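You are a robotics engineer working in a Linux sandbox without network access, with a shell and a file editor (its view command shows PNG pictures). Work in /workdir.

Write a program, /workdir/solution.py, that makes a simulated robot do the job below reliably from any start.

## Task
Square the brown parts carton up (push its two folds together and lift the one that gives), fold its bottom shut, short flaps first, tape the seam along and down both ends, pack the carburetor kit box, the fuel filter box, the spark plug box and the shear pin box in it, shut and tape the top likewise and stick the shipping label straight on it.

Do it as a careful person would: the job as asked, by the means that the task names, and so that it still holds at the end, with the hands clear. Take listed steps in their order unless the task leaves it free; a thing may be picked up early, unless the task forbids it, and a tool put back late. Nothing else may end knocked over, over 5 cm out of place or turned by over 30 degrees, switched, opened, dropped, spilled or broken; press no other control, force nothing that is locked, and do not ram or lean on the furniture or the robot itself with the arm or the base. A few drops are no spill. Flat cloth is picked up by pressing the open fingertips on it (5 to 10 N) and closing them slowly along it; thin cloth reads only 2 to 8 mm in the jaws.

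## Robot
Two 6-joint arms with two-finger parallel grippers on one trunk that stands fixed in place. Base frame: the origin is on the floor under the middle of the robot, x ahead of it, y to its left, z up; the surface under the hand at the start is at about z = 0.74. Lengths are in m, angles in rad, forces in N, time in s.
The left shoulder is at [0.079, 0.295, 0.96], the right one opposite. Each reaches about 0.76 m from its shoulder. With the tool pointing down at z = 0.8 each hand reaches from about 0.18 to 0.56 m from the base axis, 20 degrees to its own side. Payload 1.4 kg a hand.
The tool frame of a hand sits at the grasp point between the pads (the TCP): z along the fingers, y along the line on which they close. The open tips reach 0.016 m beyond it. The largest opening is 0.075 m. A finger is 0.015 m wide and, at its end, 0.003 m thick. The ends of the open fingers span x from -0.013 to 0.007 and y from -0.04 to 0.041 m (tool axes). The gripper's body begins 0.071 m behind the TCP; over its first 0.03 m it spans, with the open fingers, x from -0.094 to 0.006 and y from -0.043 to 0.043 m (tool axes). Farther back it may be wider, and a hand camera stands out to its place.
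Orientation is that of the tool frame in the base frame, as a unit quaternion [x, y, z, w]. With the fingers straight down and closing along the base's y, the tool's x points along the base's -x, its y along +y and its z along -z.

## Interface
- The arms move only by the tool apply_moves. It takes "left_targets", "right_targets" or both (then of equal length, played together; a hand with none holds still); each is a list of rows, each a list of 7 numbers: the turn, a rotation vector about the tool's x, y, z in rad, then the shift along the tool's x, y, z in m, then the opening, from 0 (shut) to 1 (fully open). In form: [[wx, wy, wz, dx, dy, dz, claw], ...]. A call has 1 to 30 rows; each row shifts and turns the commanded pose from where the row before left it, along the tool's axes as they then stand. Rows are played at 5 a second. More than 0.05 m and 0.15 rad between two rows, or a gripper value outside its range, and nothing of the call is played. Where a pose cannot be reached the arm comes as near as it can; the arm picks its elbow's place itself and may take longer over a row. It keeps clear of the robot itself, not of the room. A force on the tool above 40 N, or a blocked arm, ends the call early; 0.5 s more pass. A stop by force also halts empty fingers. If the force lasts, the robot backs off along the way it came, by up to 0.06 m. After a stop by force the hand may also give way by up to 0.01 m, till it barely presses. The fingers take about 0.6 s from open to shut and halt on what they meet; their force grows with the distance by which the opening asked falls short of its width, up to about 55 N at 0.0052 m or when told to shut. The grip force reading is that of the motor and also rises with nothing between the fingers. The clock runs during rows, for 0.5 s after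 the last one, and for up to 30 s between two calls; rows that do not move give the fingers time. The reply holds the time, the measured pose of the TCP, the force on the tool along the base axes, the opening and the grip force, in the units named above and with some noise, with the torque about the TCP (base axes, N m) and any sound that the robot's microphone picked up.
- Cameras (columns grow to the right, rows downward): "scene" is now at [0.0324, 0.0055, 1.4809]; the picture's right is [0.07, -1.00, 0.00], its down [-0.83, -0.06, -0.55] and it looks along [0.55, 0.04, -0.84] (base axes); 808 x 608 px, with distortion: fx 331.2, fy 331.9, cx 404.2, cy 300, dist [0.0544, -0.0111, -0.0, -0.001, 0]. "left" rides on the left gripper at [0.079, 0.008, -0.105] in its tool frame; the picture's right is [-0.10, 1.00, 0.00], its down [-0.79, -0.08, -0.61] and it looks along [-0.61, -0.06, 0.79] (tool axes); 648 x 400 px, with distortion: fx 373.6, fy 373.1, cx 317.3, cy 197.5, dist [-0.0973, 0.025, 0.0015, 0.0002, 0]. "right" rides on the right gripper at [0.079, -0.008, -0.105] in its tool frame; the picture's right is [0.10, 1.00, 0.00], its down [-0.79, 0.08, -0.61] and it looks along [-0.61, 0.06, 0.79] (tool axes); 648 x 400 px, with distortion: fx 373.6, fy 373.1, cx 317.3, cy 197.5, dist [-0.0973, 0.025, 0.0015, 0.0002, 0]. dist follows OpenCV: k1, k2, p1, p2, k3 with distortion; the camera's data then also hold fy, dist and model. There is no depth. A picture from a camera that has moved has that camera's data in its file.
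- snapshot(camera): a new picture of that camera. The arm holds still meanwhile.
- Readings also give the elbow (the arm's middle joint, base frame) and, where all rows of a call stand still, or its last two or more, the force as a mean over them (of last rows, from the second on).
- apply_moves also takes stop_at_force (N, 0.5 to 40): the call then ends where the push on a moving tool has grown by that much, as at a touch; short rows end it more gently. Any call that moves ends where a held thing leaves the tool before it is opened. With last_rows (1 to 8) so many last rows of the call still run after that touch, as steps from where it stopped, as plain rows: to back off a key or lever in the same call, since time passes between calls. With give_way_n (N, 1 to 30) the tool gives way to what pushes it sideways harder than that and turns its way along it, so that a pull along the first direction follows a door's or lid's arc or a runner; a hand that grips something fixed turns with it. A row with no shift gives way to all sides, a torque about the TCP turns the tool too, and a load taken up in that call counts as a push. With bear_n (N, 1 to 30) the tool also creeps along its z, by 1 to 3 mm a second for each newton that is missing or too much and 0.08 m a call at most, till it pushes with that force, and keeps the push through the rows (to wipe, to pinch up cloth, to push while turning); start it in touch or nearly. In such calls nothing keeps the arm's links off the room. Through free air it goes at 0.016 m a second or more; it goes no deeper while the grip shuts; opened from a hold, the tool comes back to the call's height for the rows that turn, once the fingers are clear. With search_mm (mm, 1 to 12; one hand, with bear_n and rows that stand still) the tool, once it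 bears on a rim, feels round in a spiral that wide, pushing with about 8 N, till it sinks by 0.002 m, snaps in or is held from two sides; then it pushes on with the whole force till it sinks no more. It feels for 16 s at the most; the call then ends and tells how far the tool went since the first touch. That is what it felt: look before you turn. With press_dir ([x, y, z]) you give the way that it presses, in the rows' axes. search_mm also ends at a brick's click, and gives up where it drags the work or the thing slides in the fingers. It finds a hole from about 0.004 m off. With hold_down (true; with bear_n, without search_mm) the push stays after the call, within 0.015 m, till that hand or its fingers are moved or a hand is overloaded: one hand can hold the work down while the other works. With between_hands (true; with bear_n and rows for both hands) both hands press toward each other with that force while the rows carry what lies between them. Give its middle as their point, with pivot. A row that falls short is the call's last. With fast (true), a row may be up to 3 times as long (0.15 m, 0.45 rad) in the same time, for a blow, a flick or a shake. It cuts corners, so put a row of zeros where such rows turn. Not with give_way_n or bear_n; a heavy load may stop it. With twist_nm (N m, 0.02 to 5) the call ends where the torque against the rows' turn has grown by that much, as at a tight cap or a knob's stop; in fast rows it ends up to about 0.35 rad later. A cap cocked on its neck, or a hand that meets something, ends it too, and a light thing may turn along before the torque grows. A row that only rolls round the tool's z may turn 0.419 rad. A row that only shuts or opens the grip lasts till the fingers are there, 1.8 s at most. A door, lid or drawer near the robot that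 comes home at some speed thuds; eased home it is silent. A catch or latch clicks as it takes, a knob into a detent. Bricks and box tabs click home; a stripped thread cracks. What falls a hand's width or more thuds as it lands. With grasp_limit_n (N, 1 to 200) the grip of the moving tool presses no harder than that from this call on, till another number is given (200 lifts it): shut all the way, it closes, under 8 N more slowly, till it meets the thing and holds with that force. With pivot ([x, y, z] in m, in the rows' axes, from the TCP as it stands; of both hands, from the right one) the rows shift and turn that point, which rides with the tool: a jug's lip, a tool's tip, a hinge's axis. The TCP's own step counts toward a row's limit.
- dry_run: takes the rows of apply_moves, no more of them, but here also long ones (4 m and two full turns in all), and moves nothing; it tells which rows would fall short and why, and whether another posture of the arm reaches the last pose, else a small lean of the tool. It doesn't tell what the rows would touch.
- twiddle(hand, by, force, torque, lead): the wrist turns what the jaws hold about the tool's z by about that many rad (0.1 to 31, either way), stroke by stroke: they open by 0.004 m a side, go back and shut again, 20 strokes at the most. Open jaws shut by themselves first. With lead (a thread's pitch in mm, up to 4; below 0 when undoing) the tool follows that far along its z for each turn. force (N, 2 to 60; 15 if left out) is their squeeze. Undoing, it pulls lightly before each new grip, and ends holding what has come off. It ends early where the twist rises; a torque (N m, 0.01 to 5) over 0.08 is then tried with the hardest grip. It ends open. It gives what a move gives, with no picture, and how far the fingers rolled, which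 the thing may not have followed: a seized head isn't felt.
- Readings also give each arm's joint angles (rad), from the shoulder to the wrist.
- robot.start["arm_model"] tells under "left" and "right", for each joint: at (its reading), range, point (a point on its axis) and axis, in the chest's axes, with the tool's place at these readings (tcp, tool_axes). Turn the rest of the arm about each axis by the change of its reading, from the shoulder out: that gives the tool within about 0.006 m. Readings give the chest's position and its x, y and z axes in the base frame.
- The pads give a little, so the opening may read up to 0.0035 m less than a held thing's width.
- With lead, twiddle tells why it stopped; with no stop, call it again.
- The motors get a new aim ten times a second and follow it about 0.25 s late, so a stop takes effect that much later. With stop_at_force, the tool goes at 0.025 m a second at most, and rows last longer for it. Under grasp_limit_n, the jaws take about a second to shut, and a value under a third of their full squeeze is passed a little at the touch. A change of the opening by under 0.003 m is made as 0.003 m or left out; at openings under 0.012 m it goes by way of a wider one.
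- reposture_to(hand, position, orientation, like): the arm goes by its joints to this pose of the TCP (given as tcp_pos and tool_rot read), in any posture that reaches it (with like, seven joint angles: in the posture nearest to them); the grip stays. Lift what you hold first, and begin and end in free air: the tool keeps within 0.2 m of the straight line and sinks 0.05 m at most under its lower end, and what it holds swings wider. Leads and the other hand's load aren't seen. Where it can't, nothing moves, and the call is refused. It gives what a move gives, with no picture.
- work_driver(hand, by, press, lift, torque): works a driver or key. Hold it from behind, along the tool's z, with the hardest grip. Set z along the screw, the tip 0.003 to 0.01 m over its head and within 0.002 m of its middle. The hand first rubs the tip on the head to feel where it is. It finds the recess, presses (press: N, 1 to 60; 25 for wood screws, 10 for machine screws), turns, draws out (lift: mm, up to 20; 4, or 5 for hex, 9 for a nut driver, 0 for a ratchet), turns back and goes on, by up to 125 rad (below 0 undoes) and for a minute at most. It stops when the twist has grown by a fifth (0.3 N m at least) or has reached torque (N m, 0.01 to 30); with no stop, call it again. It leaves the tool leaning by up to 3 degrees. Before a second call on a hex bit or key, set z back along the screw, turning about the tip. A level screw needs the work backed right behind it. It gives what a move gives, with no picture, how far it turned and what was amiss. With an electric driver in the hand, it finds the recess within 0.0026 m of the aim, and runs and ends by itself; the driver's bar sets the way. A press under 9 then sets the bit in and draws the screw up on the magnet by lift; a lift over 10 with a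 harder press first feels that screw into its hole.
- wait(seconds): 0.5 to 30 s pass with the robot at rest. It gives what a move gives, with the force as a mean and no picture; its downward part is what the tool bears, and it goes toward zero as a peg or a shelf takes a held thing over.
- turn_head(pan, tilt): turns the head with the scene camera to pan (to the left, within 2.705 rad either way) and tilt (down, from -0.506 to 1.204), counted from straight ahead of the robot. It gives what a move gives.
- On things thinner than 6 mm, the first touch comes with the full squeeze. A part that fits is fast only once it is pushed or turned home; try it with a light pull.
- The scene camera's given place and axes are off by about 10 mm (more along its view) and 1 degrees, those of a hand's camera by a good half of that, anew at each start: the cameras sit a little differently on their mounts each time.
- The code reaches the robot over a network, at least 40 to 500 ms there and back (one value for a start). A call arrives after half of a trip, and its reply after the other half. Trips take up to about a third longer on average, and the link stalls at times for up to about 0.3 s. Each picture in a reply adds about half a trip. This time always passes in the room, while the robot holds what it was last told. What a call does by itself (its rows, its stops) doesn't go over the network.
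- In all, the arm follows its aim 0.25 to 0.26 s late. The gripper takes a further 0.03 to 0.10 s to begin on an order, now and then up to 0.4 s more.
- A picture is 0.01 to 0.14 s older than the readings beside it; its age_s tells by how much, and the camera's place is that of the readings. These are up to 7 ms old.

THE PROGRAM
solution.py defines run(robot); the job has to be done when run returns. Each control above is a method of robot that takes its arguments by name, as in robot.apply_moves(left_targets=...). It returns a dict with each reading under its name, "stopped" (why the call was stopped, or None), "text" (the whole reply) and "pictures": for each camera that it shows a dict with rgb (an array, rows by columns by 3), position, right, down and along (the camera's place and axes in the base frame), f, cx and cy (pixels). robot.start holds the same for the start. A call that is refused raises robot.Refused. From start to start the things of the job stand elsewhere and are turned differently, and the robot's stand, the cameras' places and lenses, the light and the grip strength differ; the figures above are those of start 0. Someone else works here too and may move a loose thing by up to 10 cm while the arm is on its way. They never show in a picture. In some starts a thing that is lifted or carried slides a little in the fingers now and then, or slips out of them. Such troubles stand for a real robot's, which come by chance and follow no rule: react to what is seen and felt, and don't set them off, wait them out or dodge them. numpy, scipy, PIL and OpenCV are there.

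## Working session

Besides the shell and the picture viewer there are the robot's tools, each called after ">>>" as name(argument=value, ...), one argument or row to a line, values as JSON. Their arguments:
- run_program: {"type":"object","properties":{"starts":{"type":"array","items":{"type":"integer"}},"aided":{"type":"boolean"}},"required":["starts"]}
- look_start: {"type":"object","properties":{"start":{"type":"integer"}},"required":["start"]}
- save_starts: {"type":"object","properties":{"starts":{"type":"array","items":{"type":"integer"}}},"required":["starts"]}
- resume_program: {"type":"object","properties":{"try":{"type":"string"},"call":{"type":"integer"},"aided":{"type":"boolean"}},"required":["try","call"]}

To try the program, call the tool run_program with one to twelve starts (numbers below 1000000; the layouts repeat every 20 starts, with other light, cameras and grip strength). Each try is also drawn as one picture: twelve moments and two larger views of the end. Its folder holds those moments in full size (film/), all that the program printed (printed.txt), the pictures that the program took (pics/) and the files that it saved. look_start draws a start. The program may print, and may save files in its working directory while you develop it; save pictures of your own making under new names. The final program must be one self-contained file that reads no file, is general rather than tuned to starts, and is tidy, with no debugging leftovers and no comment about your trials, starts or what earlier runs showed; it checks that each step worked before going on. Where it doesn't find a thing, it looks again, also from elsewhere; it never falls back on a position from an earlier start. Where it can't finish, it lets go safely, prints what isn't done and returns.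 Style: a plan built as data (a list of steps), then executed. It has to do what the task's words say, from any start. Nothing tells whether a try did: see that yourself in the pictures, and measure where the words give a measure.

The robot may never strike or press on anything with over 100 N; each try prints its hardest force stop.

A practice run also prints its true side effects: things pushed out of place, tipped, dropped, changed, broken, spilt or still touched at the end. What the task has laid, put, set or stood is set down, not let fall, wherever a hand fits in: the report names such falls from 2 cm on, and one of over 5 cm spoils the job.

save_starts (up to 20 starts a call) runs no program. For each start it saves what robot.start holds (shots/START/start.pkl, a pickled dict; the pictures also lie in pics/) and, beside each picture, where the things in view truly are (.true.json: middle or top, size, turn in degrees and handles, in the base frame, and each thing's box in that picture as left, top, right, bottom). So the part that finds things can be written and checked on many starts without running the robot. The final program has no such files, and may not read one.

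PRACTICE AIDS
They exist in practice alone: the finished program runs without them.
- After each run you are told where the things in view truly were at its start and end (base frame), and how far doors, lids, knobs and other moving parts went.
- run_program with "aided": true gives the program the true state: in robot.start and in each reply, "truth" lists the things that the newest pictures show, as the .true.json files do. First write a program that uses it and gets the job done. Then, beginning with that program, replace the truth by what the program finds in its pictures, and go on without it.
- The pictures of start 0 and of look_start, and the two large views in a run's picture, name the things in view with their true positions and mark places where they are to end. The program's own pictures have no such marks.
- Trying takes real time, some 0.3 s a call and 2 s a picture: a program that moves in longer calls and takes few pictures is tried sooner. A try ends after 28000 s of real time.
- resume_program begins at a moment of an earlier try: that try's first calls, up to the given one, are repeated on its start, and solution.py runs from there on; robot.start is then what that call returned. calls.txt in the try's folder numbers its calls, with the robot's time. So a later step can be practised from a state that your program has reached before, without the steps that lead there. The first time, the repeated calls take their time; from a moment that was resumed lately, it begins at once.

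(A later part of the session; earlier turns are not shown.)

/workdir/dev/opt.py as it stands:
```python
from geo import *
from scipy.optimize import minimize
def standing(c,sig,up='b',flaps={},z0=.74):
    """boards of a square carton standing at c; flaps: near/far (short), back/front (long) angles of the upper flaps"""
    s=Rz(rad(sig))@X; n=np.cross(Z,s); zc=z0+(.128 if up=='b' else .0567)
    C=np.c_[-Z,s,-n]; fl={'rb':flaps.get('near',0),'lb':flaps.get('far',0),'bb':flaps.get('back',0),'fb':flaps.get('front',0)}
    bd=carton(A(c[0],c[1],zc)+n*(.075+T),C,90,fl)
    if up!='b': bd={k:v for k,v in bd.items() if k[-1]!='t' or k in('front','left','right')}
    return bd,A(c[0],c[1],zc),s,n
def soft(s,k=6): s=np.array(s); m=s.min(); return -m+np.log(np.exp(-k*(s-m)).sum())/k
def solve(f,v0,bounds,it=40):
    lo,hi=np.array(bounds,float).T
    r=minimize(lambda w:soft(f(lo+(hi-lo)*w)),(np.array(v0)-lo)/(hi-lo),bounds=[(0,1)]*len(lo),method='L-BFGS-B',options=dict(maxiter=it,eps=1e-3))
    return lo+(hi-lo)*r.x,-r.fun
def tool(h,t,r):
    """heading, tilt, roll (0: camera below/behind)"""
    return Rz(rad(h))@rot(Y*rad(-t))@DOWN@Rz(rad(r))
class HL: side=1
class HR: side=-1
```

```bash
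cd /workdir; cat dev/stages.py
```

```text
from opt import *
class Abort(Exception): pass
def ok(b):
    r=b.last
    if r.get('stopped') or any('hand out of reach' in k for k in r): raise Abort()
def raise_flap(b):
    L,R=b.L,b.R; C,W=cframe(b)
    RL=C@aim(-100,42,-X); RR=C@blade(15,28,A(.906,0,.42),-Y)
    pt=A(0,-.0375*np.sign(RR[0,1]),.016); a0=-.15; P=W(.02,-.14,0)
    b.move(R=[at(W(-.15,-.25,.1),RR,1,pt),at(W(-.15,-.25,.1),RR,1,pt),at(W(-.16,a0,.03),RR,1,pt)],L=[at(P+A(0,.03,.1),RL,0),at(P+Z*.03,RL),at(P+Z*.03,RL)]); ok(b)
    b.move(R=[at(W(-.16,a0,-.012),RR,1,pt),at(W(-.16,a0,-.010),RR,1,pt)],L=[at(P+Z*.003,RL),press(L,P+Z*.012,RL,(0,0,-18))],step=.01,tag='down'); ok(b)
    z0=where(R,pt)[2]-.74; PL=tip(L)
    b.move(R=[at(W(-.135,a0,z0-.005),RR,1,pt),press(R,W(-.135,a0,z0),RR,C@A(6,0,-3),1,pt)],L=[press(L,PL,RL,(0,0,-18)),press(L,PL,RL,C@A(-4,0,-18))],step=.006,tag='slide'); ok(b)
    b0=(C.T@(where(R,pt)-W(0,0,0)))[0]; H=W(b0+.075,a0,z0)
    sweep(b,R,pt,RR,H,-C[:,0],Z,.075,72,4,7,lead=12,g=1,other=lambda F:press(L,PL,RL,A(-.6*F[0],-.6*F[1],-18)))
    b.move(R=[at(W(-.11,a0,.06),RR,1,pt),at(W(-.15,a0,.05),RR,1,pt)],L=[press(L,PL,RL,(0,0,-10)),at(PL+Z*.01,RL)],step=.015); ok(b)
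    b.via(L,[at(W(0,.06,.15),RL)]); b.snap('scene')
def pinch(b):
    L,R=b.L,b.R; C,W=cframe(b)
    H=W(-.053,-.045,.009); p,Rm=back_frame_tool(H,C,46)
    b.via(R,[(p-Rm[:,2]*.055,Rm,.85)]); ok(b); b.snap('right')
    b.via(R,[(p,Rm,.85)],step=.01); ok(b); b.snap('right')
    b.via(R,[(p,Rm,0)]); ok(b); b.snap('right')
def open_up(b,be=36):
    L,R=b.L,b.R
    Lp,Rp,H,B,B0=twist(0,be,-.05)
    b.move(L=[(Lp[0]+A(0,.08,.03),Lp[1],0),Lp],R=[(R.cp+Z*.08,R.cR,0),Rp]); ok(b); b.snap('scene')
    for us in ((0,.1,.2,.3),(.4,.5,.6),(.7,.8,.9),(1,),):
        tw=[twist(u,be,.015*u) for u in us]
        b.move(L=[t[0] for t in tw],R=[t[1] for t in tw],step=.02,tag='twist'); ok(b); b.snap('scene')
    t=twist(1,be,.04); b.move(L=[t[0]],R=[t[1]],step=.01,tag='twist'); ok(b); b.snap('scene')
def let_go(b,be=36):
    Lp,Rp,H,B,B0=twist(1,be)
    b.via(b.L,[at(H+B0@rot(X*rad(k))@A(.035,.105,.005),Lp[1],0) for k in (20,40)]+[(Lp[0]+A(-.03,.15,.15),Lp[1],0)],step=.02); ok(b); b.snap('scene')
def stand(b,be=25):
    L,R=b.L,b.R
    Lp,Rp,H,B,B0=twist(1,36); H1,B1=stand_pose((.40,.0),-35,.77)
    b.via(R,[(*back_frame_tool(H+(H1-H)*t,slerp(B,B1,t),36+(be-36)*t),0) for t in (.25,.5,.75,1)]); ok(b); b.snap('scene')
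    H1,B1=stand_pose((.40,.0),-35,.735)
    b.via(R,[(*back_frame_tool(H1,B1,be),0)],step=.01); ok(b); b.snap('scene')
def sframe(b):
    """standing carton from truth: centre of the walls, seam direction s (to far right), n (to far left)"""
    t=b.truth['carton']; f=A(*t['centre']); s=Rz(rad(t['yaw']))@X; s*=np.sign(s[0]); n=np.cross(Z,s)
    c=(f+A(*b.truth['carton back wall']['centre']))/2
    return c,s,n
def stand2(b,c,sig,be=35):
    L,R=b.L,b.R
    Lp,Rp,H,B,B0=twist(1,36); H1,B1=stand_pose(c,sig,.775)
    b.via(R,[(*back_frame_tool(H+(H1-H)*t,slerp(B,B1,t),36+(be-36)*t),0) for t in (.25,.5,.75,1)]); ok(b)
    H1,B1=stand_pose(c,sig,.735)
    b.via(R,[(*back_frame_tool(H1,B1,be),0)],step=.01); ok(b)
    H=H1+(R.p-R.cp)
    b.via(R,[(*loaded(-1,*back_frame_tool(H,B1,k),A(0,0,-5)),0) for k in (be,25,15,5)],step=.01); ok(b); b.snap('scene')
    p,Rm=R.p,R.Rm
    b.via(R,[(p,Rm,0),(p,Rm,.8),(p,Rm,.8),(p+Z*.03,Rm@rot(X*0),.8),(p+A(-.01,-.06,.06),aim(40,25,-X),.8)],step=.015); ok(b); b.snap('scene')
def lean(s,t,x): return frame(-Z*math.cos(rad(t))+s*math.sin(rad(t)),x)
def arcs(b,arms,goals,Ft=5,tag='arc',g_=(0,0)):
    """arms: (hand,H,inward,r,Rfun); goals: list of angle tuples"""
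    job={}
    for i,(h,H,s,r,Rf) in enumerate(arms):
        job[h.name[0].upper()]=[press(h,H+r*(Z*math.cos(rad(g[i]))+s*math.sin(rad(g[i]))),Rf(g[i]),Ft*(s*math.cos(rad(g[i]))-Z*math.sin(rad(g[i]))),h.grip) for g in goals]
    b.move(**job,step=.012,tag=tag); ok(b)
def long_flaps(b,upto=(0,15,30,45,60,75,90)):
    L,R=b.L,b.R; c,s,n=sframe(b)
    if s[1]>0 and s[0]<.5: s,n=-s,-n
    HL=c+n*.083+Z*.053-s*.03; HR=c-n*.083+Z*.053-s*.03
    fL=lambda a:tool(-97,np.interp(a,[0,90],[56,44]),np.interp(a,[0,90],[-7,-42]))
    fR=lambda a:tool(np.interp(a,[0,90],[35,70]),np.interp(a,[0,90],[43,40]),np.interp(a,[0,90],[-3,-50]))
    arms=[(L,HL,-n,.052,fL),(R,HR,n,.052,fR)]
    b.move(L=[at(HL+n*.03+Z*.125,fL(0),0),at(HL+n*.03+Z*.05,fL(0),0)],R=[at(HR-n*.055+Z*.11,fR(0),0),at(HR-n*.05+Z*.045,fR(0),0)]); ok(b); b.snap('scene')
    arcs(b,arms,[(0,-10)],2)
    for a in upto[1:]: arcs(b,arms,[(a,a)],6)
    b.snap('scene')
def sframe2(b,sig=-50):
    c,s,n=sframe(b); s0=Rz(rad(sig))@X
    if s@s0<0: s=-s
    return c,s,np.cross(Z,s),deg(math.atan2(s[1],s[0]))
def tl(a,xs,*ps): return tool(*[np.interp(a,xs,[p[i] for p in ps]) for i in range(3)])
def short_flaps(b,deep=128):
    L,R=b.L,b.R; c,s,n,sg=sframe2(b)
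    HL=c-s*.107+Z*.049; HR=c+s*.107+Z*.049
    fL=lambda a:tl(a,[0,90,150],(sg,35,0),(sg,27,0),(sg,18,0))
    fR=lambda a:tl(a,[0,90,160],(77,41,0),(100,37,22),(75,27,-8))
    arms=[(L,HL,s,.05,fL),(R,HR,-s,.05,fR)]
    b.move(L=[at(HL-s*.05+Z*.11,fL(0),1),at(HL-s*.03+Z*.05,fL(0),1)],R=[at(HR+s*.05+Z*.11,aim(60,40,-X),0),at(HR+s*.035+Z*.05,fR(0),0)]); ok(b)
    arcs(b,arms,[(0,0)],2); arcs(b,arms,[(a,a) for a in (10,20,30,45)]); sq(b); arcs(b,arms,[(a,a) for a in (60,75,90)],6); sq(b)
    for g in (100,110,120,130,140):
        arcs(b,arms,[(g,g)],6)
        if min(b.truth[f'carton {k} bottom flap']['now'] for k in ('left','right'))>deep: break
    b.snap('scene')
    b.move(L=[at(HL+s*.045+Z*.01,fL(90)),at(HL+s*.03+Z*.05,fL(60)),at(HL+s*.01+Z*.11,fL(0))],R=[at(HR-s*.045+Z*.01,fR(90)),at(HR-s*.04+Z*.05,fR(60)),at(HR-s*.02+Z*.11,fR(0))],step=.02); ok(b); b.snap('scene')
def long2(b):
    L,R=b.L,b.R; c,s,n,sg=sframe2(b)
    HL=c+n*.079+Z*.053-s*.02; HR=c-n*.079+Z*.053-s*.0
    fL=lambda a:tl(a,[0,90],(-94,56,-7),(-94,44,-42)); fR=lambda a:tl(a,[0,90],(43,43,-3),(78,40,-50))
    RR=tool(sg+90,33,0); P=c+Z*.049-n*.035
    b.move(L=[at(HL+n*.04+Z*.125,fL(0),0),at(HL+n*.03+Z*.045,fL(0),0)],R=[at(P+Z*.09+n*.02,RR,1),at(P+Z*.045+n*.01,RR,1)]); ok(b); b.snap('right')
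    b.via(R,[at(P-Z*.015,RR,1),press(R,P-Z*.018,RR,(0,0,-8),1)],step=.012,tag='hold'); ok(b); b.snap('right')
    aL=(L,HL,-n,.047,fL); aR=(R,HR,n,.052,fR)
    arcs(b,[aL],[(0,)],2); arcs(b,[aL],[(10,),(20,),(30,)],6); b.snap('scene')
    arcs(b,[aL],[(40,)],6)
    b.via(R,[at(P+Z*.03-n*.01,RR,1),at(P+Z*.10-n*.04,RR,1),at(HR-n*.06+Z*.11,fR(0),0),at(HR-n*.055+Z*.045,fR(0),0)],step=.02); ok(b); b.snap('scene')
    aL=(L,HL,-n,.052,fL)
    for gs in ([(40,-10),(40,0),(40,15),(45,30)],[(50,45),(60,60)],[(75,75),(90,90)]): arcs(b,[aL,aR],gs,7)
    b.snap('scene')
def sq(b):
    if abs(b.truth['carton left wall']['now']-90)>12: raise Abort()
def fold(b,arms,goal,Ft=5,lead=14,n=20,wig=None,cap=10,tag='fold'):
    """closed-loop arcs. arms: (hand,H,inward,r,Rfun). wig: sideways direction for the first arm"""
    F=[Ft]*len(arms); Fr=[0.]*len(arms); last=None; goal=np.broadcast_to(goal,len(arms))
    for it in range(n):
        D=[tip(h)-H for h,H,s,r,Rf in arms]
        ph=np.array([deg(math.atan2(d@a[2],d[2])) for d,a in zip(D,arms)]); rr=[math.hypot(d@a[2],d[2]) for d,a in zip(D,arms)]
        b.log('    felt',ph.round(),(np.array(rr)*1e3).round(),F,np.round(Fr,1))
        if (ph>goal-3).all(): return True
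        job={}; tg=np.minimum(np.minimum(ph+lead,(ph-goal).min()+goal+2*lead),goal+2); stall=False
        for i,(h,H,s,r,Rf) in enumerate(arms):
            if last is not None and ph[i]-last[i]<.3*(ltg[i]-last[i]) and ltg[i]-last[i]>8: F[i]=min(cap,F[i]+1); stall=True
            Fr[i]=float(np.clip(Fr[i]+100*(r-rr[i]),-2.5,2.5))
        for i,(h,H,s,r,Rf) in enumerate(arms):
            er=lambda a:Z*math.cos(rad(a))+s*math.sin(rad(a)); m=(ph[i]+tg[i])/2
            side=[0] if wig is None or not stall or ph.max()<50 else [1,-.7,0]
            job[h.name[0].upper()]=[press(h,H+r*er(tg[i]),Rf(tg[i]),F[i]*er(m+90)+Fr[i]*er(m)+(0 if wig is None else wig*k*(1-2*i)),h.grip) for k in side]
        last,ltg=ph,tg
        b.move(**job,step=.012,tag=tag); ok(b)
    return False
def short_flaps(b,deep=130):
    L,R=b.L,b.R; c,s,n,sg=sframe2(b)
    HL=c-s*.109+Z*.049; HR=c+s*.109+Z*.049
    fL=lambda a:tl(a,[0,25,60],(sg+2,20,0),(sg+2,25,0),(sg+2,35,0))
    fR=lambda a:tl(a,[0,90,160],(77,41,0),(100,37,22),(75,27,-8))
    arms=[(L,HL,s,.055,fL),(R,HR,-s,.055,fR)]
    b.move(L=[at(HL-s*.06+Z*.11,tool(sg,40,0),1),at(HL-s*.04+Z*.055,fL(0),1)],R=[at(HR+s*.05+Z*.11,aim(60,40,-X),0),at(HR+s*.035+Z*.055,fR(0),0)]); ok(b)
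    arcs(b,arms,[(-5,-5)],2); fold(b,arms,45,4); sq(b); fold(b,arms,deep,5,wig=n*3,n=14)
    b.snap('scene')
    b.move(L=[at(HL+s*.045+Z*.01,fL(90)),at(HL+s*.03+Z*.05,fL(90)),at(HL+s*.01+Z*.11,fL(90))],R=[at(HR-s*.045+Z*.01,fR(90)),at(HR-s*.04+Z*.05,fR(60)),at(HR-s*.02+Z*.11,fR(0))],step=.02); ok(b); b.snap('scene')
    if min(b.truth[f'carton {k} bottom flap']['now'] for k in ('left','right'))<55: raise Abort()
KV=A(150,150,300)
def servo(b,goals,cap=11,gain=1.,its=1,tol=.004,tag='servo',step=.012):
    """goals: {hand:(P,R)}; each hand's push h.push is carried from call to call"""
    for it in range(its):
        job={h.name[0].upper():[press(h,P,R,h.push,h.grip)] for h,(P,R) in goals.items()}
        b.move(**job,step=step,tag=tag); ok(b); worst=0
        for h,(P,R) in goals.items():
            e=P-tip(h); worst=max(worst,np.linalg.norm(e)); F=h.push+gain*KV*e
            h.push=F*min(1,cap/max(1e-6,np.linalg.norm(F)))
        b.log('    felt',*[(h.name[0],((P-tip(h))*1e3).round(),h.push.round(1)) for h,(P,R) in goals.items()])
        if worst<tol: break
PARK_R=(A(.14,-.58,1.04),tool(-74,25,0),.8)
def gun_truth(b):
    t=b.truth['red tape gun']; return A(*t['handles'][0]),Rz(rad(t['yaw']))
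def turn_gun(b):
    R=b.R; o,G=gun_truth(b)
    gp,gR=gun_grip(0); P=o+G@gp; RG=G@gR
    b.via(R,[(P+Z*.15,RG,.8),(P+Z*.04,RG,.8)]); ok(b)
    b.via(R,[(P,RG,.8),(P,RG,.8)],step=.012); b.via(R,[(P,RG,0)]*3,tag='grip')
    b.via(R,[(P+Z*.04,RG,0)],step=.012,tag='lift')
    c=o+G@A(.1244,.024,0); c2=A(min(c[0],.42),c[1],c[2]); G2=Rz(rad(-90)); o2=c2-G2@A(.1244,.024,0)
    b.via(R,[((o+o2)/2+Z*.04,Rz(rad(-45))@gR,0),(o2+G2@gp+Z*.04,G2@gR,0)],tag='turn'); ok(b)
    b.via(R,[(o2+G2@gp,G2@gR,0)],step=.008,tag='set'); b.via(R,[(None,None,.8)]*3+[(o2+G2@gp+Z*.12,G2@gR,.8)])
    b.truth['red tape gun']=dict(handles=[o2+A(.002,.006,0)],yaw=-89,centre=None); b.via(R,[(A(.33,-.33,.95),DOWN,.8)]); b.snap('right'); b.log(b.truth['red tape gun'],o2)
def take_gun(b,tau=20):
    R=b.R; o,G=gun_truth(b); g=gun_grip2(tau); P=o+G@g[0]; RG=G@g[1]; b.head(0,1.0)
    b.via(R,[(P-RG[:,2]*.14,RG,.8),(P-RG[:,2]*.04,RG,.8)]); ok(b)
    b.via(R,[(P,RG,.8),(P,RG,.8)],step=.012); b.via(R,[(P,RG,0)]*3,tag='grip')
    return lift_gun(b,g)
def lift_gun(b,g):
    R=b.R; P0,G=gun_now(R,g)
    b.via(R,[gun_wp(P0+Z*.02,G,g),gun_wp(P0+Z*.1,G,g)],step=.015,tag='lift'); ok(b)
    b.via(R,[gun_wp(A(.46,-.45,.95),gun_frame(-90,70),g),gun_wp(A(.50,-.25,.93),gun_frame(-50,20),g)],tag='up'); ok(b)
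    return g
def straddle(b,ss=-.07):
    L=b.L; c,s,n,sg=sframe2(b); top=c+Z*.057+s*ss; RL=tool(sg,36,0)
    b.via(L,[at(top+Z*.08,RL,1),at(top+Z*.035,RL,1)]); ok(b)
    b.via(L,[press(L,top+Z*.015,RL,(0,0,-8),1),press(L,top+Z*.008,RL,(0,0,-11),1)],step=.012,tag='straddle'); ok(b)
    b.via(L,[press(L,top,RL,(0,0,-12),k) for k in (.9,.8,.7,.6,.5,.4,.4)],step=.012,tag='straddle'); ok(b)
def true_roller(b,g):
    t=b.truth['red tape gun']; h=A(*t['handles'][0]); d=A(*t['centre'])-h; P,G=gun_now(b.R,g)
    e=unit(A(.0937,.0177,0)); w=unit(G[:,2]-unit(d)*(G[:,2]@unit(d))); Gt=frame(w,d)@frame(Z,e).T
    return h+Gt@ROLLER,Gt
class Taper:
    use_true=False
    def __init__(t,b,g,h=.057):
        t.b=b; t.g=g; c,t.s,t.n,t.sg=sframe2(b); t.top=c+Z*h; t.dn=0; t.M=np.array([t.s,t.n,Z]); t.look()
    def look(t):
        b=t.b; P,G=gun_now(b.R,t.g); t.p=t.M@(P-t.top); t.gam=deg(math.atan2(G[:,0]@t.s,-G[2,0]))
        c,s,n,sg=sframe2(b); Pt,Gt=true_roller(b,t.g); d=Pt-c-Z*.057; t.tp=A(d@s,d@n,d[2])
        b.log('    roller',(t.p*1e3).round(),'true',(A(d@s,d@n,d[2])*1e3).round(),'gam',round(t.gam),'roll',round(deg(G[2,2])),round(deg(Gt[2,2])),'dn',round(t.dn*1e3),'c',(t.M@(c+Z*.057-t.top)*1e3).round(),round(sg-t.sg))
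    def to(t,ss,z,gam,Fs=0,Fz=0,step=.008):
        b=t.b; b.via(b.R,[gun_wp(t.top+t.s*ss+t.n*t.dn+Z*z,gun_frame(t.sg,gam),t.g,t.s*Fs-Z*Fz)],step=step); ok(b); t.look(); t.dn-=.7*(t.tp[1] if t.use_true else t.p[1])
def put_gun(b,g,o,yaw):
    R=b.R; G=Rz(rad(yaw)); P=A(o[0],o[1],.769)+G@ROLLER
    b.via(R,[gun_wp(A(.46,-.45,.95),gun_frame(-90,70),g),gun_wp(P+Z*.1,G,g),gun_wp(P+Z*.04,G,g)],tag='gdown'); ok(b)
    b.via(R,[gun_wp(P+Z*.01,G,g),gun_wp(P,G,g,w=0)],step=.008,tag='gset'); ok(b)
    p,Rm=R.p,R.Rm
    b.via(R,[(p,Rm,0),(p,Rm,.8),(p,Rm,.8),(p,Rm,.8),(p-Rm[:,2]*.12,Rm,.8)]); ok(b)
def grip2(c,sg,z,F,out=0,tilt=55,roll=0,g=1,w=0):
    """waypoints of both hands squeezing the long walls"""
    n=Rz(rad(sg))@Y; P=A(c[0],c[1],z); RR=tool(sg+90,tilt,roll); n=unit(n-RR[:,1]*(n@RR[:,1]))
    RL=tool(max(sg-90,-100),55+deg(-n[2])*.7,0)
    return press(HL,P+n*(.079+out),RL,-n*F+Z*w/2,0),press(HR,P-n*(.079+out),RR,n*F+Z*w/2,g)
def two(b,ws,**kw): b.move(L=[w[0] for w in ws],R=[w[1] for w in ws],**kw); ok(b)
def shift(b,c1,sg1,z):
    c,s,n,sg=sframe2(b,-30)
    two(b,[grip2(c,sg,z+.13,0,.05),grip2(c,sg,z,0,.03)],tag='near')
    two(b,[grip2(c,sg,z,0,.005),grip2(c,sg,z,5)],step=.01,tag='squeeze')
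    two(b,[grip2(c[:2]+(A(*c1)-c[:2])*k,sg+(sg1-sg)*k,z+.008,5) for k in (0,.5,1)]+[grip2(c1,sg1,z,5)],step=.012,tag='shift')
    two(b,[grip2(c1,sg1,z,0,.03)],step=.01,tag='free')
def turn_over(b,c1=(.40,-.02),sg1=0,F=6,sign=1):
    c,s,n,sg=sframe2(b,-30); z=.843
    two(b,[grip2(c,sg,z+.13,0,.05),grip2(c,sg,z,0,.03)],tag='near')
    two(b,[grip2(c,sg,z,0,.005),grip2(c,sg,z,F)],step=.01,tag='squeeze')
    two(b,[grip2(c,sg,z+.03,F,w=1),grip2(c1,sg1,.95,F,w=1)],step=.012,tag='lift'); b.snap('scene')
    G=lambda z,r,F=F,out=0,w=1: grip2(c1,sg1,z,F,out,55+15*math.sin(rad(r)),sign*r,1,w)
    for k in (45,90,135,180): two(b,[G(.95,k-j) for j in (30,15,0)],step=.012,turn=.1,tag='roll'); b.snap('scene')
    two(b,[G(.85,180)],step=.012,tag='lower'); two(b,[G(.818,180,w=0)],step=.008,tag='set'); b.snap('scene')
    two(b,[G(.82,180,0,.03,0)],step=.01,tag='free'); two(b,[G(.97,180,0,.06,0)]); b.snap('scene')
def clasp(c,sg,z,F,a=0,out=0,w=0,both=True,tilt=40):
    """both hands on the long walls, swung by a deg about the axis through them"""
    n=Rz(rad(sg))@Y; P=A(c[0],c[1],z); T=rot(n*rad(a))
    RR=T@tool(sg+90,tilt,0); RL=T@tool(sg-90,tilt,0) if both else tool(max(sg-90,-100),tilt,0)
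    return press(HL,P+n*(.079+out),RL,-n*F+Z*w/2,1 if both else 0),press(HR,P-n*(.079+out),RR,n*F+Z*w/2,1)
def shift(b,c1,sg1,z,F=8,first=True):
    c,s,n,sg=sframe2(b,-30); G=lambda c,sg,z,F,out=0,w=0: clasp(c,sg,z,F,0,out,w,False)
    two(b,[G(c,sg,z+.10,0,.05),G(c,sg,z,0,.025)][0 if first else 1:],tag='near')
    two(b,[G(c,sg,z,0,.005),G(c,sg,z,F)],step=.012,tag='squeeze')
    two(b,[G(c[:2]+(A(*c1)-c[:2])*k,sg+(sg1-sg)*k,z+.02,F,0,1) for k in (0,.5,1)]+[G(c1,sg1,z,F)],step=.012,tag='shift')
    two(b,[G(c1,sg1,z,0,.025)],step=.012,tag='free')
def quarter(b,c,sg,z0,zm,z1,F=8):
    G=lambda z,F,a,out=0,w=0: clasp(c,sg,z,F,a,out,w,False)
    two(b,[G(z0,0,a,.03) for a in (0,-42)],tag='near')
    two(b,[G(z0,0,-42,.005),G(z0,F,-42)],step=.012,tag='squeeze')
    two(b,[G((z0+zm)/2,F,-42,0,1),G(zm,F,-30,0,1)],step=.012,tag='lift'); b.snap('scene')
    two(b,[G(zm,F,a,0,1) for a in (-15,0,15,30,48)],step=.012,turn=.1,tag='turn'); b.snap('scene')
    two(b,[G(z1+.02,F,48,0,1),G(z1-.008,F,48)],step=.01,tag='set')
    two(b,[G(z1-.004,0,48,.03)],step=.012,tag='free'); b.snap('scene')
def rel(b,sg):
    n=Rz(rad(sg))@Y; s=Rz(rad(sg))@X; d=tip(b.L)-tip(b.R); return A(d@s,d@n,d[2])
def quarter2(b,c,sg,z0,zm,z1,F=5,a0=-42,a1=48):
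    s=Rz(rad(sg))@X; cor=np.zeros(3)
    def G(z,F,a,out=0,w=0):
        l,r=clasp(c,sg,z,F,a,out,w,False); return (l[0]-cor/2,l[1],l[2]),(r[0]+cor/2,r[1],r[2])
    def fix():
        d=rel(b,sg); cor[:]+=.6*(s*d[0]+Z*d[2]); b.log('    rel',(d*1e3).round(),(cor*1e3).round())
    two(b,[G(z0,0,a,.03) for a in (0,a0)],tag='near')
    two(b,[G(z0,0,a0,.005),G(z0,F,a0)],step=.012,tag='squeeze'); fix()
    two(b,[G((z0+zm)/2,F,a0,0,1),G(zm,F,a0+12,0,1)],step=.012,tag='lift'); fix(); b.snap('scene')
    for a in np.linspace(a0+12,a1,7)[1:]:
        two(b,[G(zm,F,a,0,1)],step=.012,turn=.1,tag='turn'); fix()
        if rel(b,sg)[1]<.14: raise Abort()
    b.snap('scene')
    two(b,[G(z1+.02,F,a1,0,1),G(z1-.008,F,a1)],step=.01,tag='set')
    two(b,[G(z1-.004,0,a1,.03)],step=.012,tag='free'); b.snap('scene')
def palms(c,sg,z,F,a=0,out=0,w=0,inc=18):
    """outer finger faces flat on the long walls; a: pitch of the tools from straight down"""
    n=Rz(rad(sg))@Y; P=A(c[0],c[1],z); ws=[]
    for h in (HL,HR):
        R0=Rz(rad(sg))@rot(Y*rad(-a))@rot(X*rad(-inc*h.side))@DOWN
        ws.append(press(h,P+n*h.side*(.079+out),R0,-n*h.side*F+Z*w/2,1,A(-.022,-h.side*.052,-.02)))
    return ws
def prel(b,sg):
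    n=Rz(rad(sg))@Y; s=Rz(rad(sg))@X; d=where(b.L,A(-.022,-.052,-.02))-where(b.R,A(-.022,.052,-.02))
    b.log('    rel',(A(d@s,d@n,d[2])*1e3).round(),'inc',round(deg(-b.L.Rm[:,2]@n)),round(deg(b.R.Rm[:,2]@n))); return d@n
def quarter3(b,c,sg,z0,zm,z1,F=7,a0=68,a1=-17):
    G=lambda z,F,a,out=0,w=0: palms(c,sg,z,F,a,out,w)
    two(b,[G(z0,0,a,.03) for a in (25,a0)],tag='near')
    two(b,[G(z0,0,a0,.005),G(z0,F,a0)],step=.012,tag='squeeze'); prel(b,sg); b.snap('scene')
    two(b,[G((z0+zm)/2,F,a0,0,1),G(zm,F,a0-12,0,1)],step=.012,tag='lift'); prel(b,sg)
    for a in np.linspace(a0-12,0,4)[1:]:
        two(b,[G(zm,F,a,0,1)],step=.012,turn=.1,tag='turn')
        if prel(b,sg)<.13: raise Abort()
    b.snap('scene')
    two(b,[G(z1+.02,F,a1,0,1),G(z1-.008,F,a1)],step=.01,tag='set')
    two(b,[G(z1-.004,0,a1,.03)],step=.012,tag='free'); b.snap('scene')
def shift2(b,c1,sg1,z,sg0=-20,F=7,a=30,lift=.02):
    c,s,n,sg=sframe2(b,sg0); G=lambda c,sg,z,F,out=0,w=0: palms(c,sg,z,F,a,out,w); c1=A(*c1)
    two(b,[G(c,sg,z+.12,0,.05),G(c,sg,z,0,.025)],tag='near')
    two(b,[G(c,sg,z,0,.005),G(c,sg,z,F)],step=.012,tag='squeeze'); prel(b,sg)
    two(b,[G(c[:2]+(c1-c[:2])*k,sg+(sg1-sg)*k,z+lift,F,0,1) for k in (0,.5,1)]+[G(c1,sg1,z-.003,F)],step=.012,tag='shift'); prel(b,sg1)
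    two(b,[G(c1,sg1,z,0,.025)],step=.012,tag='free'); two(b,[G(c1,sg1,z+.14,0,.05)])
BOX={'carburetor kit box':(.1,.054,.034),'fuel filter box':(.085,.042,.042),'spark plug box':(.088,.05,.026),'shear pin box':(.07,.045,.03)}
def box_tool(yaw,phi,lam=0): return Rz(rad(yaw))@rot(X*rad(lam))@rot(Y*rad(phi))@DOWN
def pack(b,name,far,row,phi_pick=None):
    L=b.L; l,w,h=BOX[name]; t=b.truth[name]; o=A(*t['centre']); hd=deg(math.atan2(o[1]-.3,o[0]-.06))
    yaw=(t['yaw']-hd+90)%180-90+hd; u=Rz(rad(yaw))@X; off=(l/2-.014)*(-1 if far else 1)
    phi=-14 if far else 2; P=o+u*off; P[2]=.74+h-.018; pp=phi
    while margin(1,*at(P+Z*.05,box_tool(yaw,pp))[:2])<.15 and pp>-50: pp-=4
    RP=box_tool(yaw,pp); b.log('    pick',name,yaw,pp)
    b.via(L,[at(P+Z*.13,box_tool(yaw,pp-12),1),at(P+Z*.05,RP,1)]); ok(b); b.snap('left')
    b.via(L,[at(P,RP,1)],step=.012); b.via(L,[at(P,RP,0)],grasp_limit_n=10,tag='grip')
    b.via(L,[at(P+Z*.04,RP,0)],step=.012); b.log('    box',b.truth[name]['centre'],b.truth[name]['tilt'])
    c,s,n,sg=sframe2(b,-35); c[2]=0; RC=box_tool(sg,phi,10*row); S=.027 if far else .002
    Q=c+s*S+n*row*(.006+w/2); zf=.7474+h-.018
    b.via(L,[at(P+Z*.21,box_tool(yaw,-25),0),at(Q-s*.015-n*row*.01+Z*.975,box_tool(sg,-20,0),0),at(Q-s*.015-n*row*.01+Z*.9,box_tool(sg,phi-5,5*row),0)]); ok(b); b.snap('scene')
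    b.via(L,[at(Q-s*.012-n*row*.008+Z*.83,RC,0),at(Q+Z*.82,RC,0)],step=.012,tag='enter'); ok(b); b.snap('scene')
    b.via(L,[at(Q+Z*(zf+.02),RC,0),at(Q+Z*zf,RC,0)],step=.008,tag='down'); ok(b); b.snap('scene')
    g=(w+.008)/.075
    b.via(L,[at(Q+Z*zf,RC,g)]*3+[at(Q-s*.003+Z*.82,RC,g),at(Q-s*.01-n*row*.01+Z*.9,box_tool(sg,phi-5,5*row),g),at(Q-s*.01+Z*.96,box_tool(sg,-20),g)],step=.015,tag='out'); ok(b)
    b.via(L,[at(A(.36,.25,.96),box_tool(0,-20),1)]); b.snap('scene')
    c,s,n,sg=sframe2(b,-35)
    for k in BOX:
        t=b.truth[k]; d=A(*t['centre'])-c
        if abs(d@n)<.1: b.log('    in',k[:4],round(d@s*1e3),round(d@n*1e3),t['centre'][2],round((t['yaw']-sg+90)%180-90),t['tilt'])
```

```bash
cd /workdir; cat dev/geo.py dev/opt.py
```

```text
import sys; sys.path.insert(0,'/workdir/dev')
from lib import *
def _line(a,b,r,n): return [(*(A(*a)+(A(*b)-A(*a))*k/max(1,n-1)),r) for k in range(n)]
def hand_balls(o):
    B=[]
    for s in (-1,1):
        for z in (.0145,.008,0,-.01,-.02,-.032,-.045,-.056):
            th=.003+(.016-z)*.33; r=min(th,.024)/2
            x0=np.interp(-z,[-.016,.02,.035,.045,.06],[-.005,-.04,-.06,-.094,-.094])
            n=max(2,int((.006-x0)/max(.006,r*1.5)))
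            B+=_line((x0+r,s*(o/2+r),z),(.006-r,s*(o/2+r),z),r,n)
    nf=len(B)
    for y in (-.03,0,.03): B+=_line((-.08,y,-.085),(-.008,y,-.085),.016,4)
    B+=_line((-.044,0,-.11),(-.044,0,-.166),.031,3)
    B+=_line((.01,0,-.105),(.07,0,-.125),.009,4)+[(.088,0,-.12,.018)]
    return np.array(B),nf
_H={}
def balls(side,p,R,o=0.):
    """spheres (x,y,z,r) of a whole arm, or None; second value: number that belong to the fingers"""
    q=ik(side,p,R)
    if q is None: return None,0
    key=round(o,3)
    if key not in _H: _H[key]=hand_balls(o)
    H,nf=_H[key]; _,_,P,Ax=fk(side,q)
    B=[np.c_[p+H[:,:3]@R.T,H[:,3]]]
    up=side*Ax[4]; f=unit(P[4]-P[3])
    B.append(np.array(_line(P[4]-up*.0,P[4]+up*.055,.032,3)+_line(P[3],P[4]+up*.04,.032,3)))
    n=np.cross(Ax[2],unit(P[3]-P[2]))
    B.append(np.array(_line(P[3],P[2]-n*.055,.036,8)+_line(P[2],P[1],.042,7)+[(*P[0]-Z*.06,.05)]))
    return np.vstack(B),nf
def gap(Ba,Bb): return float((np.linalg.norm(Ba[:,None,:3]-Bb[None,:,:3],axis=2)-Ba[:,None,3]-Bb[None,:,3]).min())
def box_gap(B,c,Rm,half):
    d=np.abs((B[:,:3]-c)@Rm)-half
    return float((np.linalg.norm(np.maximum(d,0),axis=1)+np.minimum(d.max(1),0)-B[:,3]).min())
PLATE=(A(0,0,.835),np.eye(3),A(.16,.44,.015))
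def plate_gap(B): return box_gap(B[:-8],*PLATE)
def mast_gap(B): return float((np.hypot(B[:,0]+.04,B[:,1])-B[:,3]).min()-.04)
def carton(c,C,al=2,flaps={}):
    """boards as name:(centre,R,half). C columns: b (toward top), a (left), up; c = middle of the front wall's outer face"""
    t=.0037; al=rad(al); u=A(0,-math.cos(al),math.sin(al)); out={}
    p0=A(0,.105,t); p1=A(0,-.105,t); p2=p1+.15*u; p3=p0+.15*u
    for n,(a,b,h) in dict(front=(p0,p1,.053),right=(p1,p2,.049),back=(p2,p3,.053),left=(p3,p0,.049)).items():
        d=unit(b-a); nrm=np.cross(d,X)*-1; m=(a+b)/2; l=np.linalg.norm(b-a)/2
        out[n]=(m+nrm*t/2,np.c_[X,d,np.cross(X,d)],A(h,l,t/2))
        for e,s in (('b',-1),('t',1)):
            f=rad(flaps.get(n[0]+e,0)); v=s*X*math.cos(f)-nrm*math.sin(f); w=nrm*math.cos(f)+s*X*math.sin(f)
            out[n[0]+e]=(m+s*X*h+v*.0375+w*t/2,np.c_[v,d,np.cross(v,d)],A(.0375,l-.003,t/2))
    return {k:(c+C@m,C@Rm,h) for k,(m,Rm,h) in out.items()}
def check(Lp=None,Rp=None,things={},oL=0,oR=0,show=.012):
    out=[];Bs={}
    for n,side,w,o in (('L',1,Lp,oL),('R',-1,Rp,oR)):
        if w is None: continue
        B,nf=balls(side,w[0],w[1],o)
        if B is None: out.append(n+' UNREACH'); continue
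        Bs[n]=B
        s=f'{n} m{margin(side,w[0],w[1]):.2f} pl{plate_gap(B)*1e3:.0f} tb{((B[nf:,2]-B[nf:,3]).min()-.74)*1e3:.0f}'
        if mast_gap(B)<.06: s+=f' mast{mast_gap(B)*1e3:.0f}'
        for k,bx in things.items():
            g,gf=box_gap(B[nf:],*bx),box_gap(B[:nf],*bx)
            if g<show: s+=f' {k}:{g*1e3:.0f}'
            if gf<show/3: s+=f' {k}(f):{gf*1e3:.0f}'
        out.append(s)
    if len(Bs)==2: out.append(f"LR{gap(Bs['L'],Bs['R'])*1e3:.0f}")
    return ' | '.join(out)
def draw(Lp=None,Rp=None,things={},oL=0,oR=0,views=((180,89),(200,25),(-90,10)),size=330,span=.8,mid=(.35,0,.88)):
    ims=[]
    for az,el in views:
        e=A(math.cos(rad(az))*math.cos(rad(el)),math.sin(rad(az))*math.cos(rad(el)),math.sin(rad(el))); r=unit(np.cross(Z,e)); u=np.cross(e,r); k=size/span
        px=lambda P:np.c_[size/2+k*((P-mid)@r),size/2-k*((P-mid)@u)].astype(np.int32)
        items=[]
        for side,w,o,col in ((1,Lp,oL,(90,140,255)),(-1,Rp,oR,(255,120,100))):
            if w is None: continue
            B,nf=balls(side,w[0],w[1],o)
            if B is not None: items+=[(b[:3]@e,'c',b,col) for b in B]
        for n,(c,Rm,h) in {**things,'plate':PLATE}.items():
            for ax in range(3):
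                i,j=(ax+1)%3,(ax+2)%3; s=np.sign(Rm[:,ax]@e)
                P=np.array([c+Rm[:,ax]*h[ax]*s+Rm[:,i]*h[i]*a+Rm[:,j]*h[j]*b for a,b in((-1,-1),(1,-1),(1,1),(-1,1))])
                sh=.6+.4*abs(Rm[:,ax]@unit(A(.3,.5,.8))); col=(120,120,120) if n=='plate' else (220,170,100)
                items.append((P.mean(0)@e-(1 if n=='plate' and el>30 else 0),'p',P,tuple(int(x*sh) for x in col)))
        im=np.full((size,size,3),245,np.uint8)
        cv2.polylines(im,[px(np.array([[.2,-.5,.74],[.7,-.5,.74],[.7,.5,.74],[.2,.5,.74]]))],True,(150,150,150))
        for _,t,g,col in sorted(items,key=lambda x:x[0]):
            if t=='c': c=tuple(px(g[None,:3])[0].tolist()); cv2.circle(im,c,max(1,int(g[3]*k)),col,-1); cv2.circle(im,c,max(1,int(g[3]*k)),tuple(int(x*.7) for x in col),1)
            else: cv2.fillPoly(im,[px(g)],col); cv2.polylines(im,[px(g)],True,(60,40,0))
        ims.append(im)
    return np.hstack(ims)
def sheet(rows,f='/workdir/pics/a.png',cols=1):
    while len(rows)%cols: rows=rows+[rows[0]*0]
    cv2.imwrite(f,np.vstack([np.hstack(rows[i:i+cols]) for i in range(0,len(rows),cols)])[...,::-1])
ROLLER=A(.231,-.032,0)
def gun_grip(tau,u=None):
    """tool pose in the gun's frame"""
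    t=rad(tau); R=frame(A(math.sin(t),0,-math.cos(t)),-X)
    u=np.interp(tau,[0,15,30,45],[-.003,.015,.032,.042]) if u is None else u
    return A(u,0,-.022)-R[:,2]*.016+(A(math.tan(t)*.0,0,0)),R
def gun_frame(sig,gam):
    g=rad(gam); f=Rz(rad(sig))@X; u=f*math.sin(g)-Z*math.cos(g); v=f*math.cos(g)+Z*math.sin(g)
    return np.c_[u,v,np.cross(u,v)]
def gun_tool(P,G,grip): return P+G@(grip[0]-ROLLER),G@grip[1]
def gun_grip2(tau,u=.05):
    t=rad(tau); R=frame(A(math.sin(t),0,-math.cos(t)),X)
    return A(u,0,-.022)-R[:,2]*.016,R
GCOM=A(.11,.01,0); GW=4.5
def gun_wp(P,G,grip,F=(0,0,0),w=GW):
    p,R=gun_tool(P,G,grip); com=P+G@(GCOM-ROLLER)
    return (*loaded(-1,p,R,np.asarray(F,float)+Z*w,at=P,M=np.cross(com-P,Z*w)),0)
def gun_now(h,grip):
    G=h.Rm@grip[1].T; return h.p-G@(grip[0]-ROLLER),G

T=.0037
def back_frame_tool(H,B,beta,s=.095,d=.032):
    """tool pinching the back bottom flap. H: bottom end of hinge p3; B: columns b,a,n of the back wall; s: distance from p3"""
    be=rad(beta); z=B[:,0]*math.cos(be)-B[:,2]*math.sin(be); R=frame(z,-B[:,1])
    return H-B[:,1]*s-z*(.075-d+.016),R
def held(H,B,al,beta):
    """boards of the carton whose back wall is at H,B"""
    a=rad(al); p3=A(-.053,.105-.15*math.cos(a),T+.15*math.sin(a))
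    return carton(H-B@p3,B,al,{'bb':-beta})
def corners(boards):
    return np.array([c+Rm@(h*A(i,j,0)) for c,Rm,h in boards.values() for i in(-1,1) for j in(-1,1)])
def twist(u,be,push=0.):
    I=lambda a,b:a+(b-a)*u
    B0=Rz(rad(I(5,50)))@rot(Y*rad(90-I(82,56)))@rot(X*rad(-I(12,16))); H=A(I(.33,.45),I(-.06,-.01),I(.96,1.09)+.4*u*(1-u))
    B=B0@rot(X*rad(176*u)); RL=aim(I(-62,-68),I(46,66),-Z+.01*X)@Rz(rad(-45))
    return at(H+B0@A(.035,.105,.005-push),RL,0),(*back_frame_tool(H,B,be),0),H,B,B0
def slerp(Ra,Rb,t): return Ra@rot(rotvec(Ra.T@Rb)*t)
def stand_pose(c,sig,z=.74):
    """H,B of the back wall for a tube standing bottom up at c with seam heading sig"""
    a=Rz(rad(sig))@X; B=np.c_[-Z,a,np.cross(-Z,a)]
    return A(c[0],c[1],z+.181)+B[:,2]*.075+a*.105,B
def gun_balls(P,G):
    B=_line((-.05,0,0),(.05,0,0),.016,6)+[(.1244+.03*math.cos(a),.024+.03*math.sin(a),0,.028) for a in np.arange(0,6.2,.7)]+_line((.17,-.02,0),(.215,-.025,0),.022,3)
    B=np.array(B); return np.c_[P+(B[:,:3]-ROLLER)@G.T,B[:,3]]
def tcheck(P,G,g,Lp=None,things={},oL=0,F=(0,0,0)):
    Rp=gun_tool(P,G,g); s=check(Lp,Rp,things,oL,.022)+f' ld{margin(-1,*gun_wp(P,G,g,F)[:2]):.2f}'
    if Lp is not None: s+=f' Lgun{gap(balls(1,Lp[0],Lp[1],oL)[0],gun_balls(P,G))*1e3:.0f}'
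    return s
from geo import *
from scipy.optimize import minimize
def standing(c,sig,up='b',flaps={},z0=.74):
    """boards of a square carton standing at c; flaps: near/far (short), back/front (long) angles of the upper flaps"""
    s=Rz(rad(sig))@X; n=np.cross(Z,s); zc=z0+(.128 if up=='b' else .0567)
    C=np.c_[-Z,s,-n]; fl={'rb':flaps.get('near',0),'lb':flaps.get('far',0),'bb':flaps.get('back',0),'fb':flaps.get('front',0)}
    bd=carton(A(c[0],c[1],zc)+n*(.075+T),C,90,fl)
    if up!='b': bd={k:v for k,v in bd.items() if k[-1]!='t' or k in('front','left','right')}
    return bd,A(c[0],c[1],zc),s,n
def soft(s,k=6): s=np.array(s); m=s.min(); return -m+np.log(np.exp(-k*(s-m)).sum())/k
def solve(f,v0,bounds,it=40):
    lo,hi=np.array(bounds,float).T
    r=minimize(lambda w:soft(f(lo+(hi-lo)*w)),(np.array(v0)-lo)/(hi-lo),bounds=[(0,1)]*len(lo),method='L-BFGS-B',options=dict(maxiter=it,eps=1e-3))
    return lo+(hi-lo)*r.x,-r.fun
def tool(h,t,r):
    """heading, tilt, roll (0: camera below/behind)"""
    return Rz(rad(h))@rot(Y*rad(-t))@DOWN@Rz(rad(r))
class HL: side=1
class HR: side=-1
```

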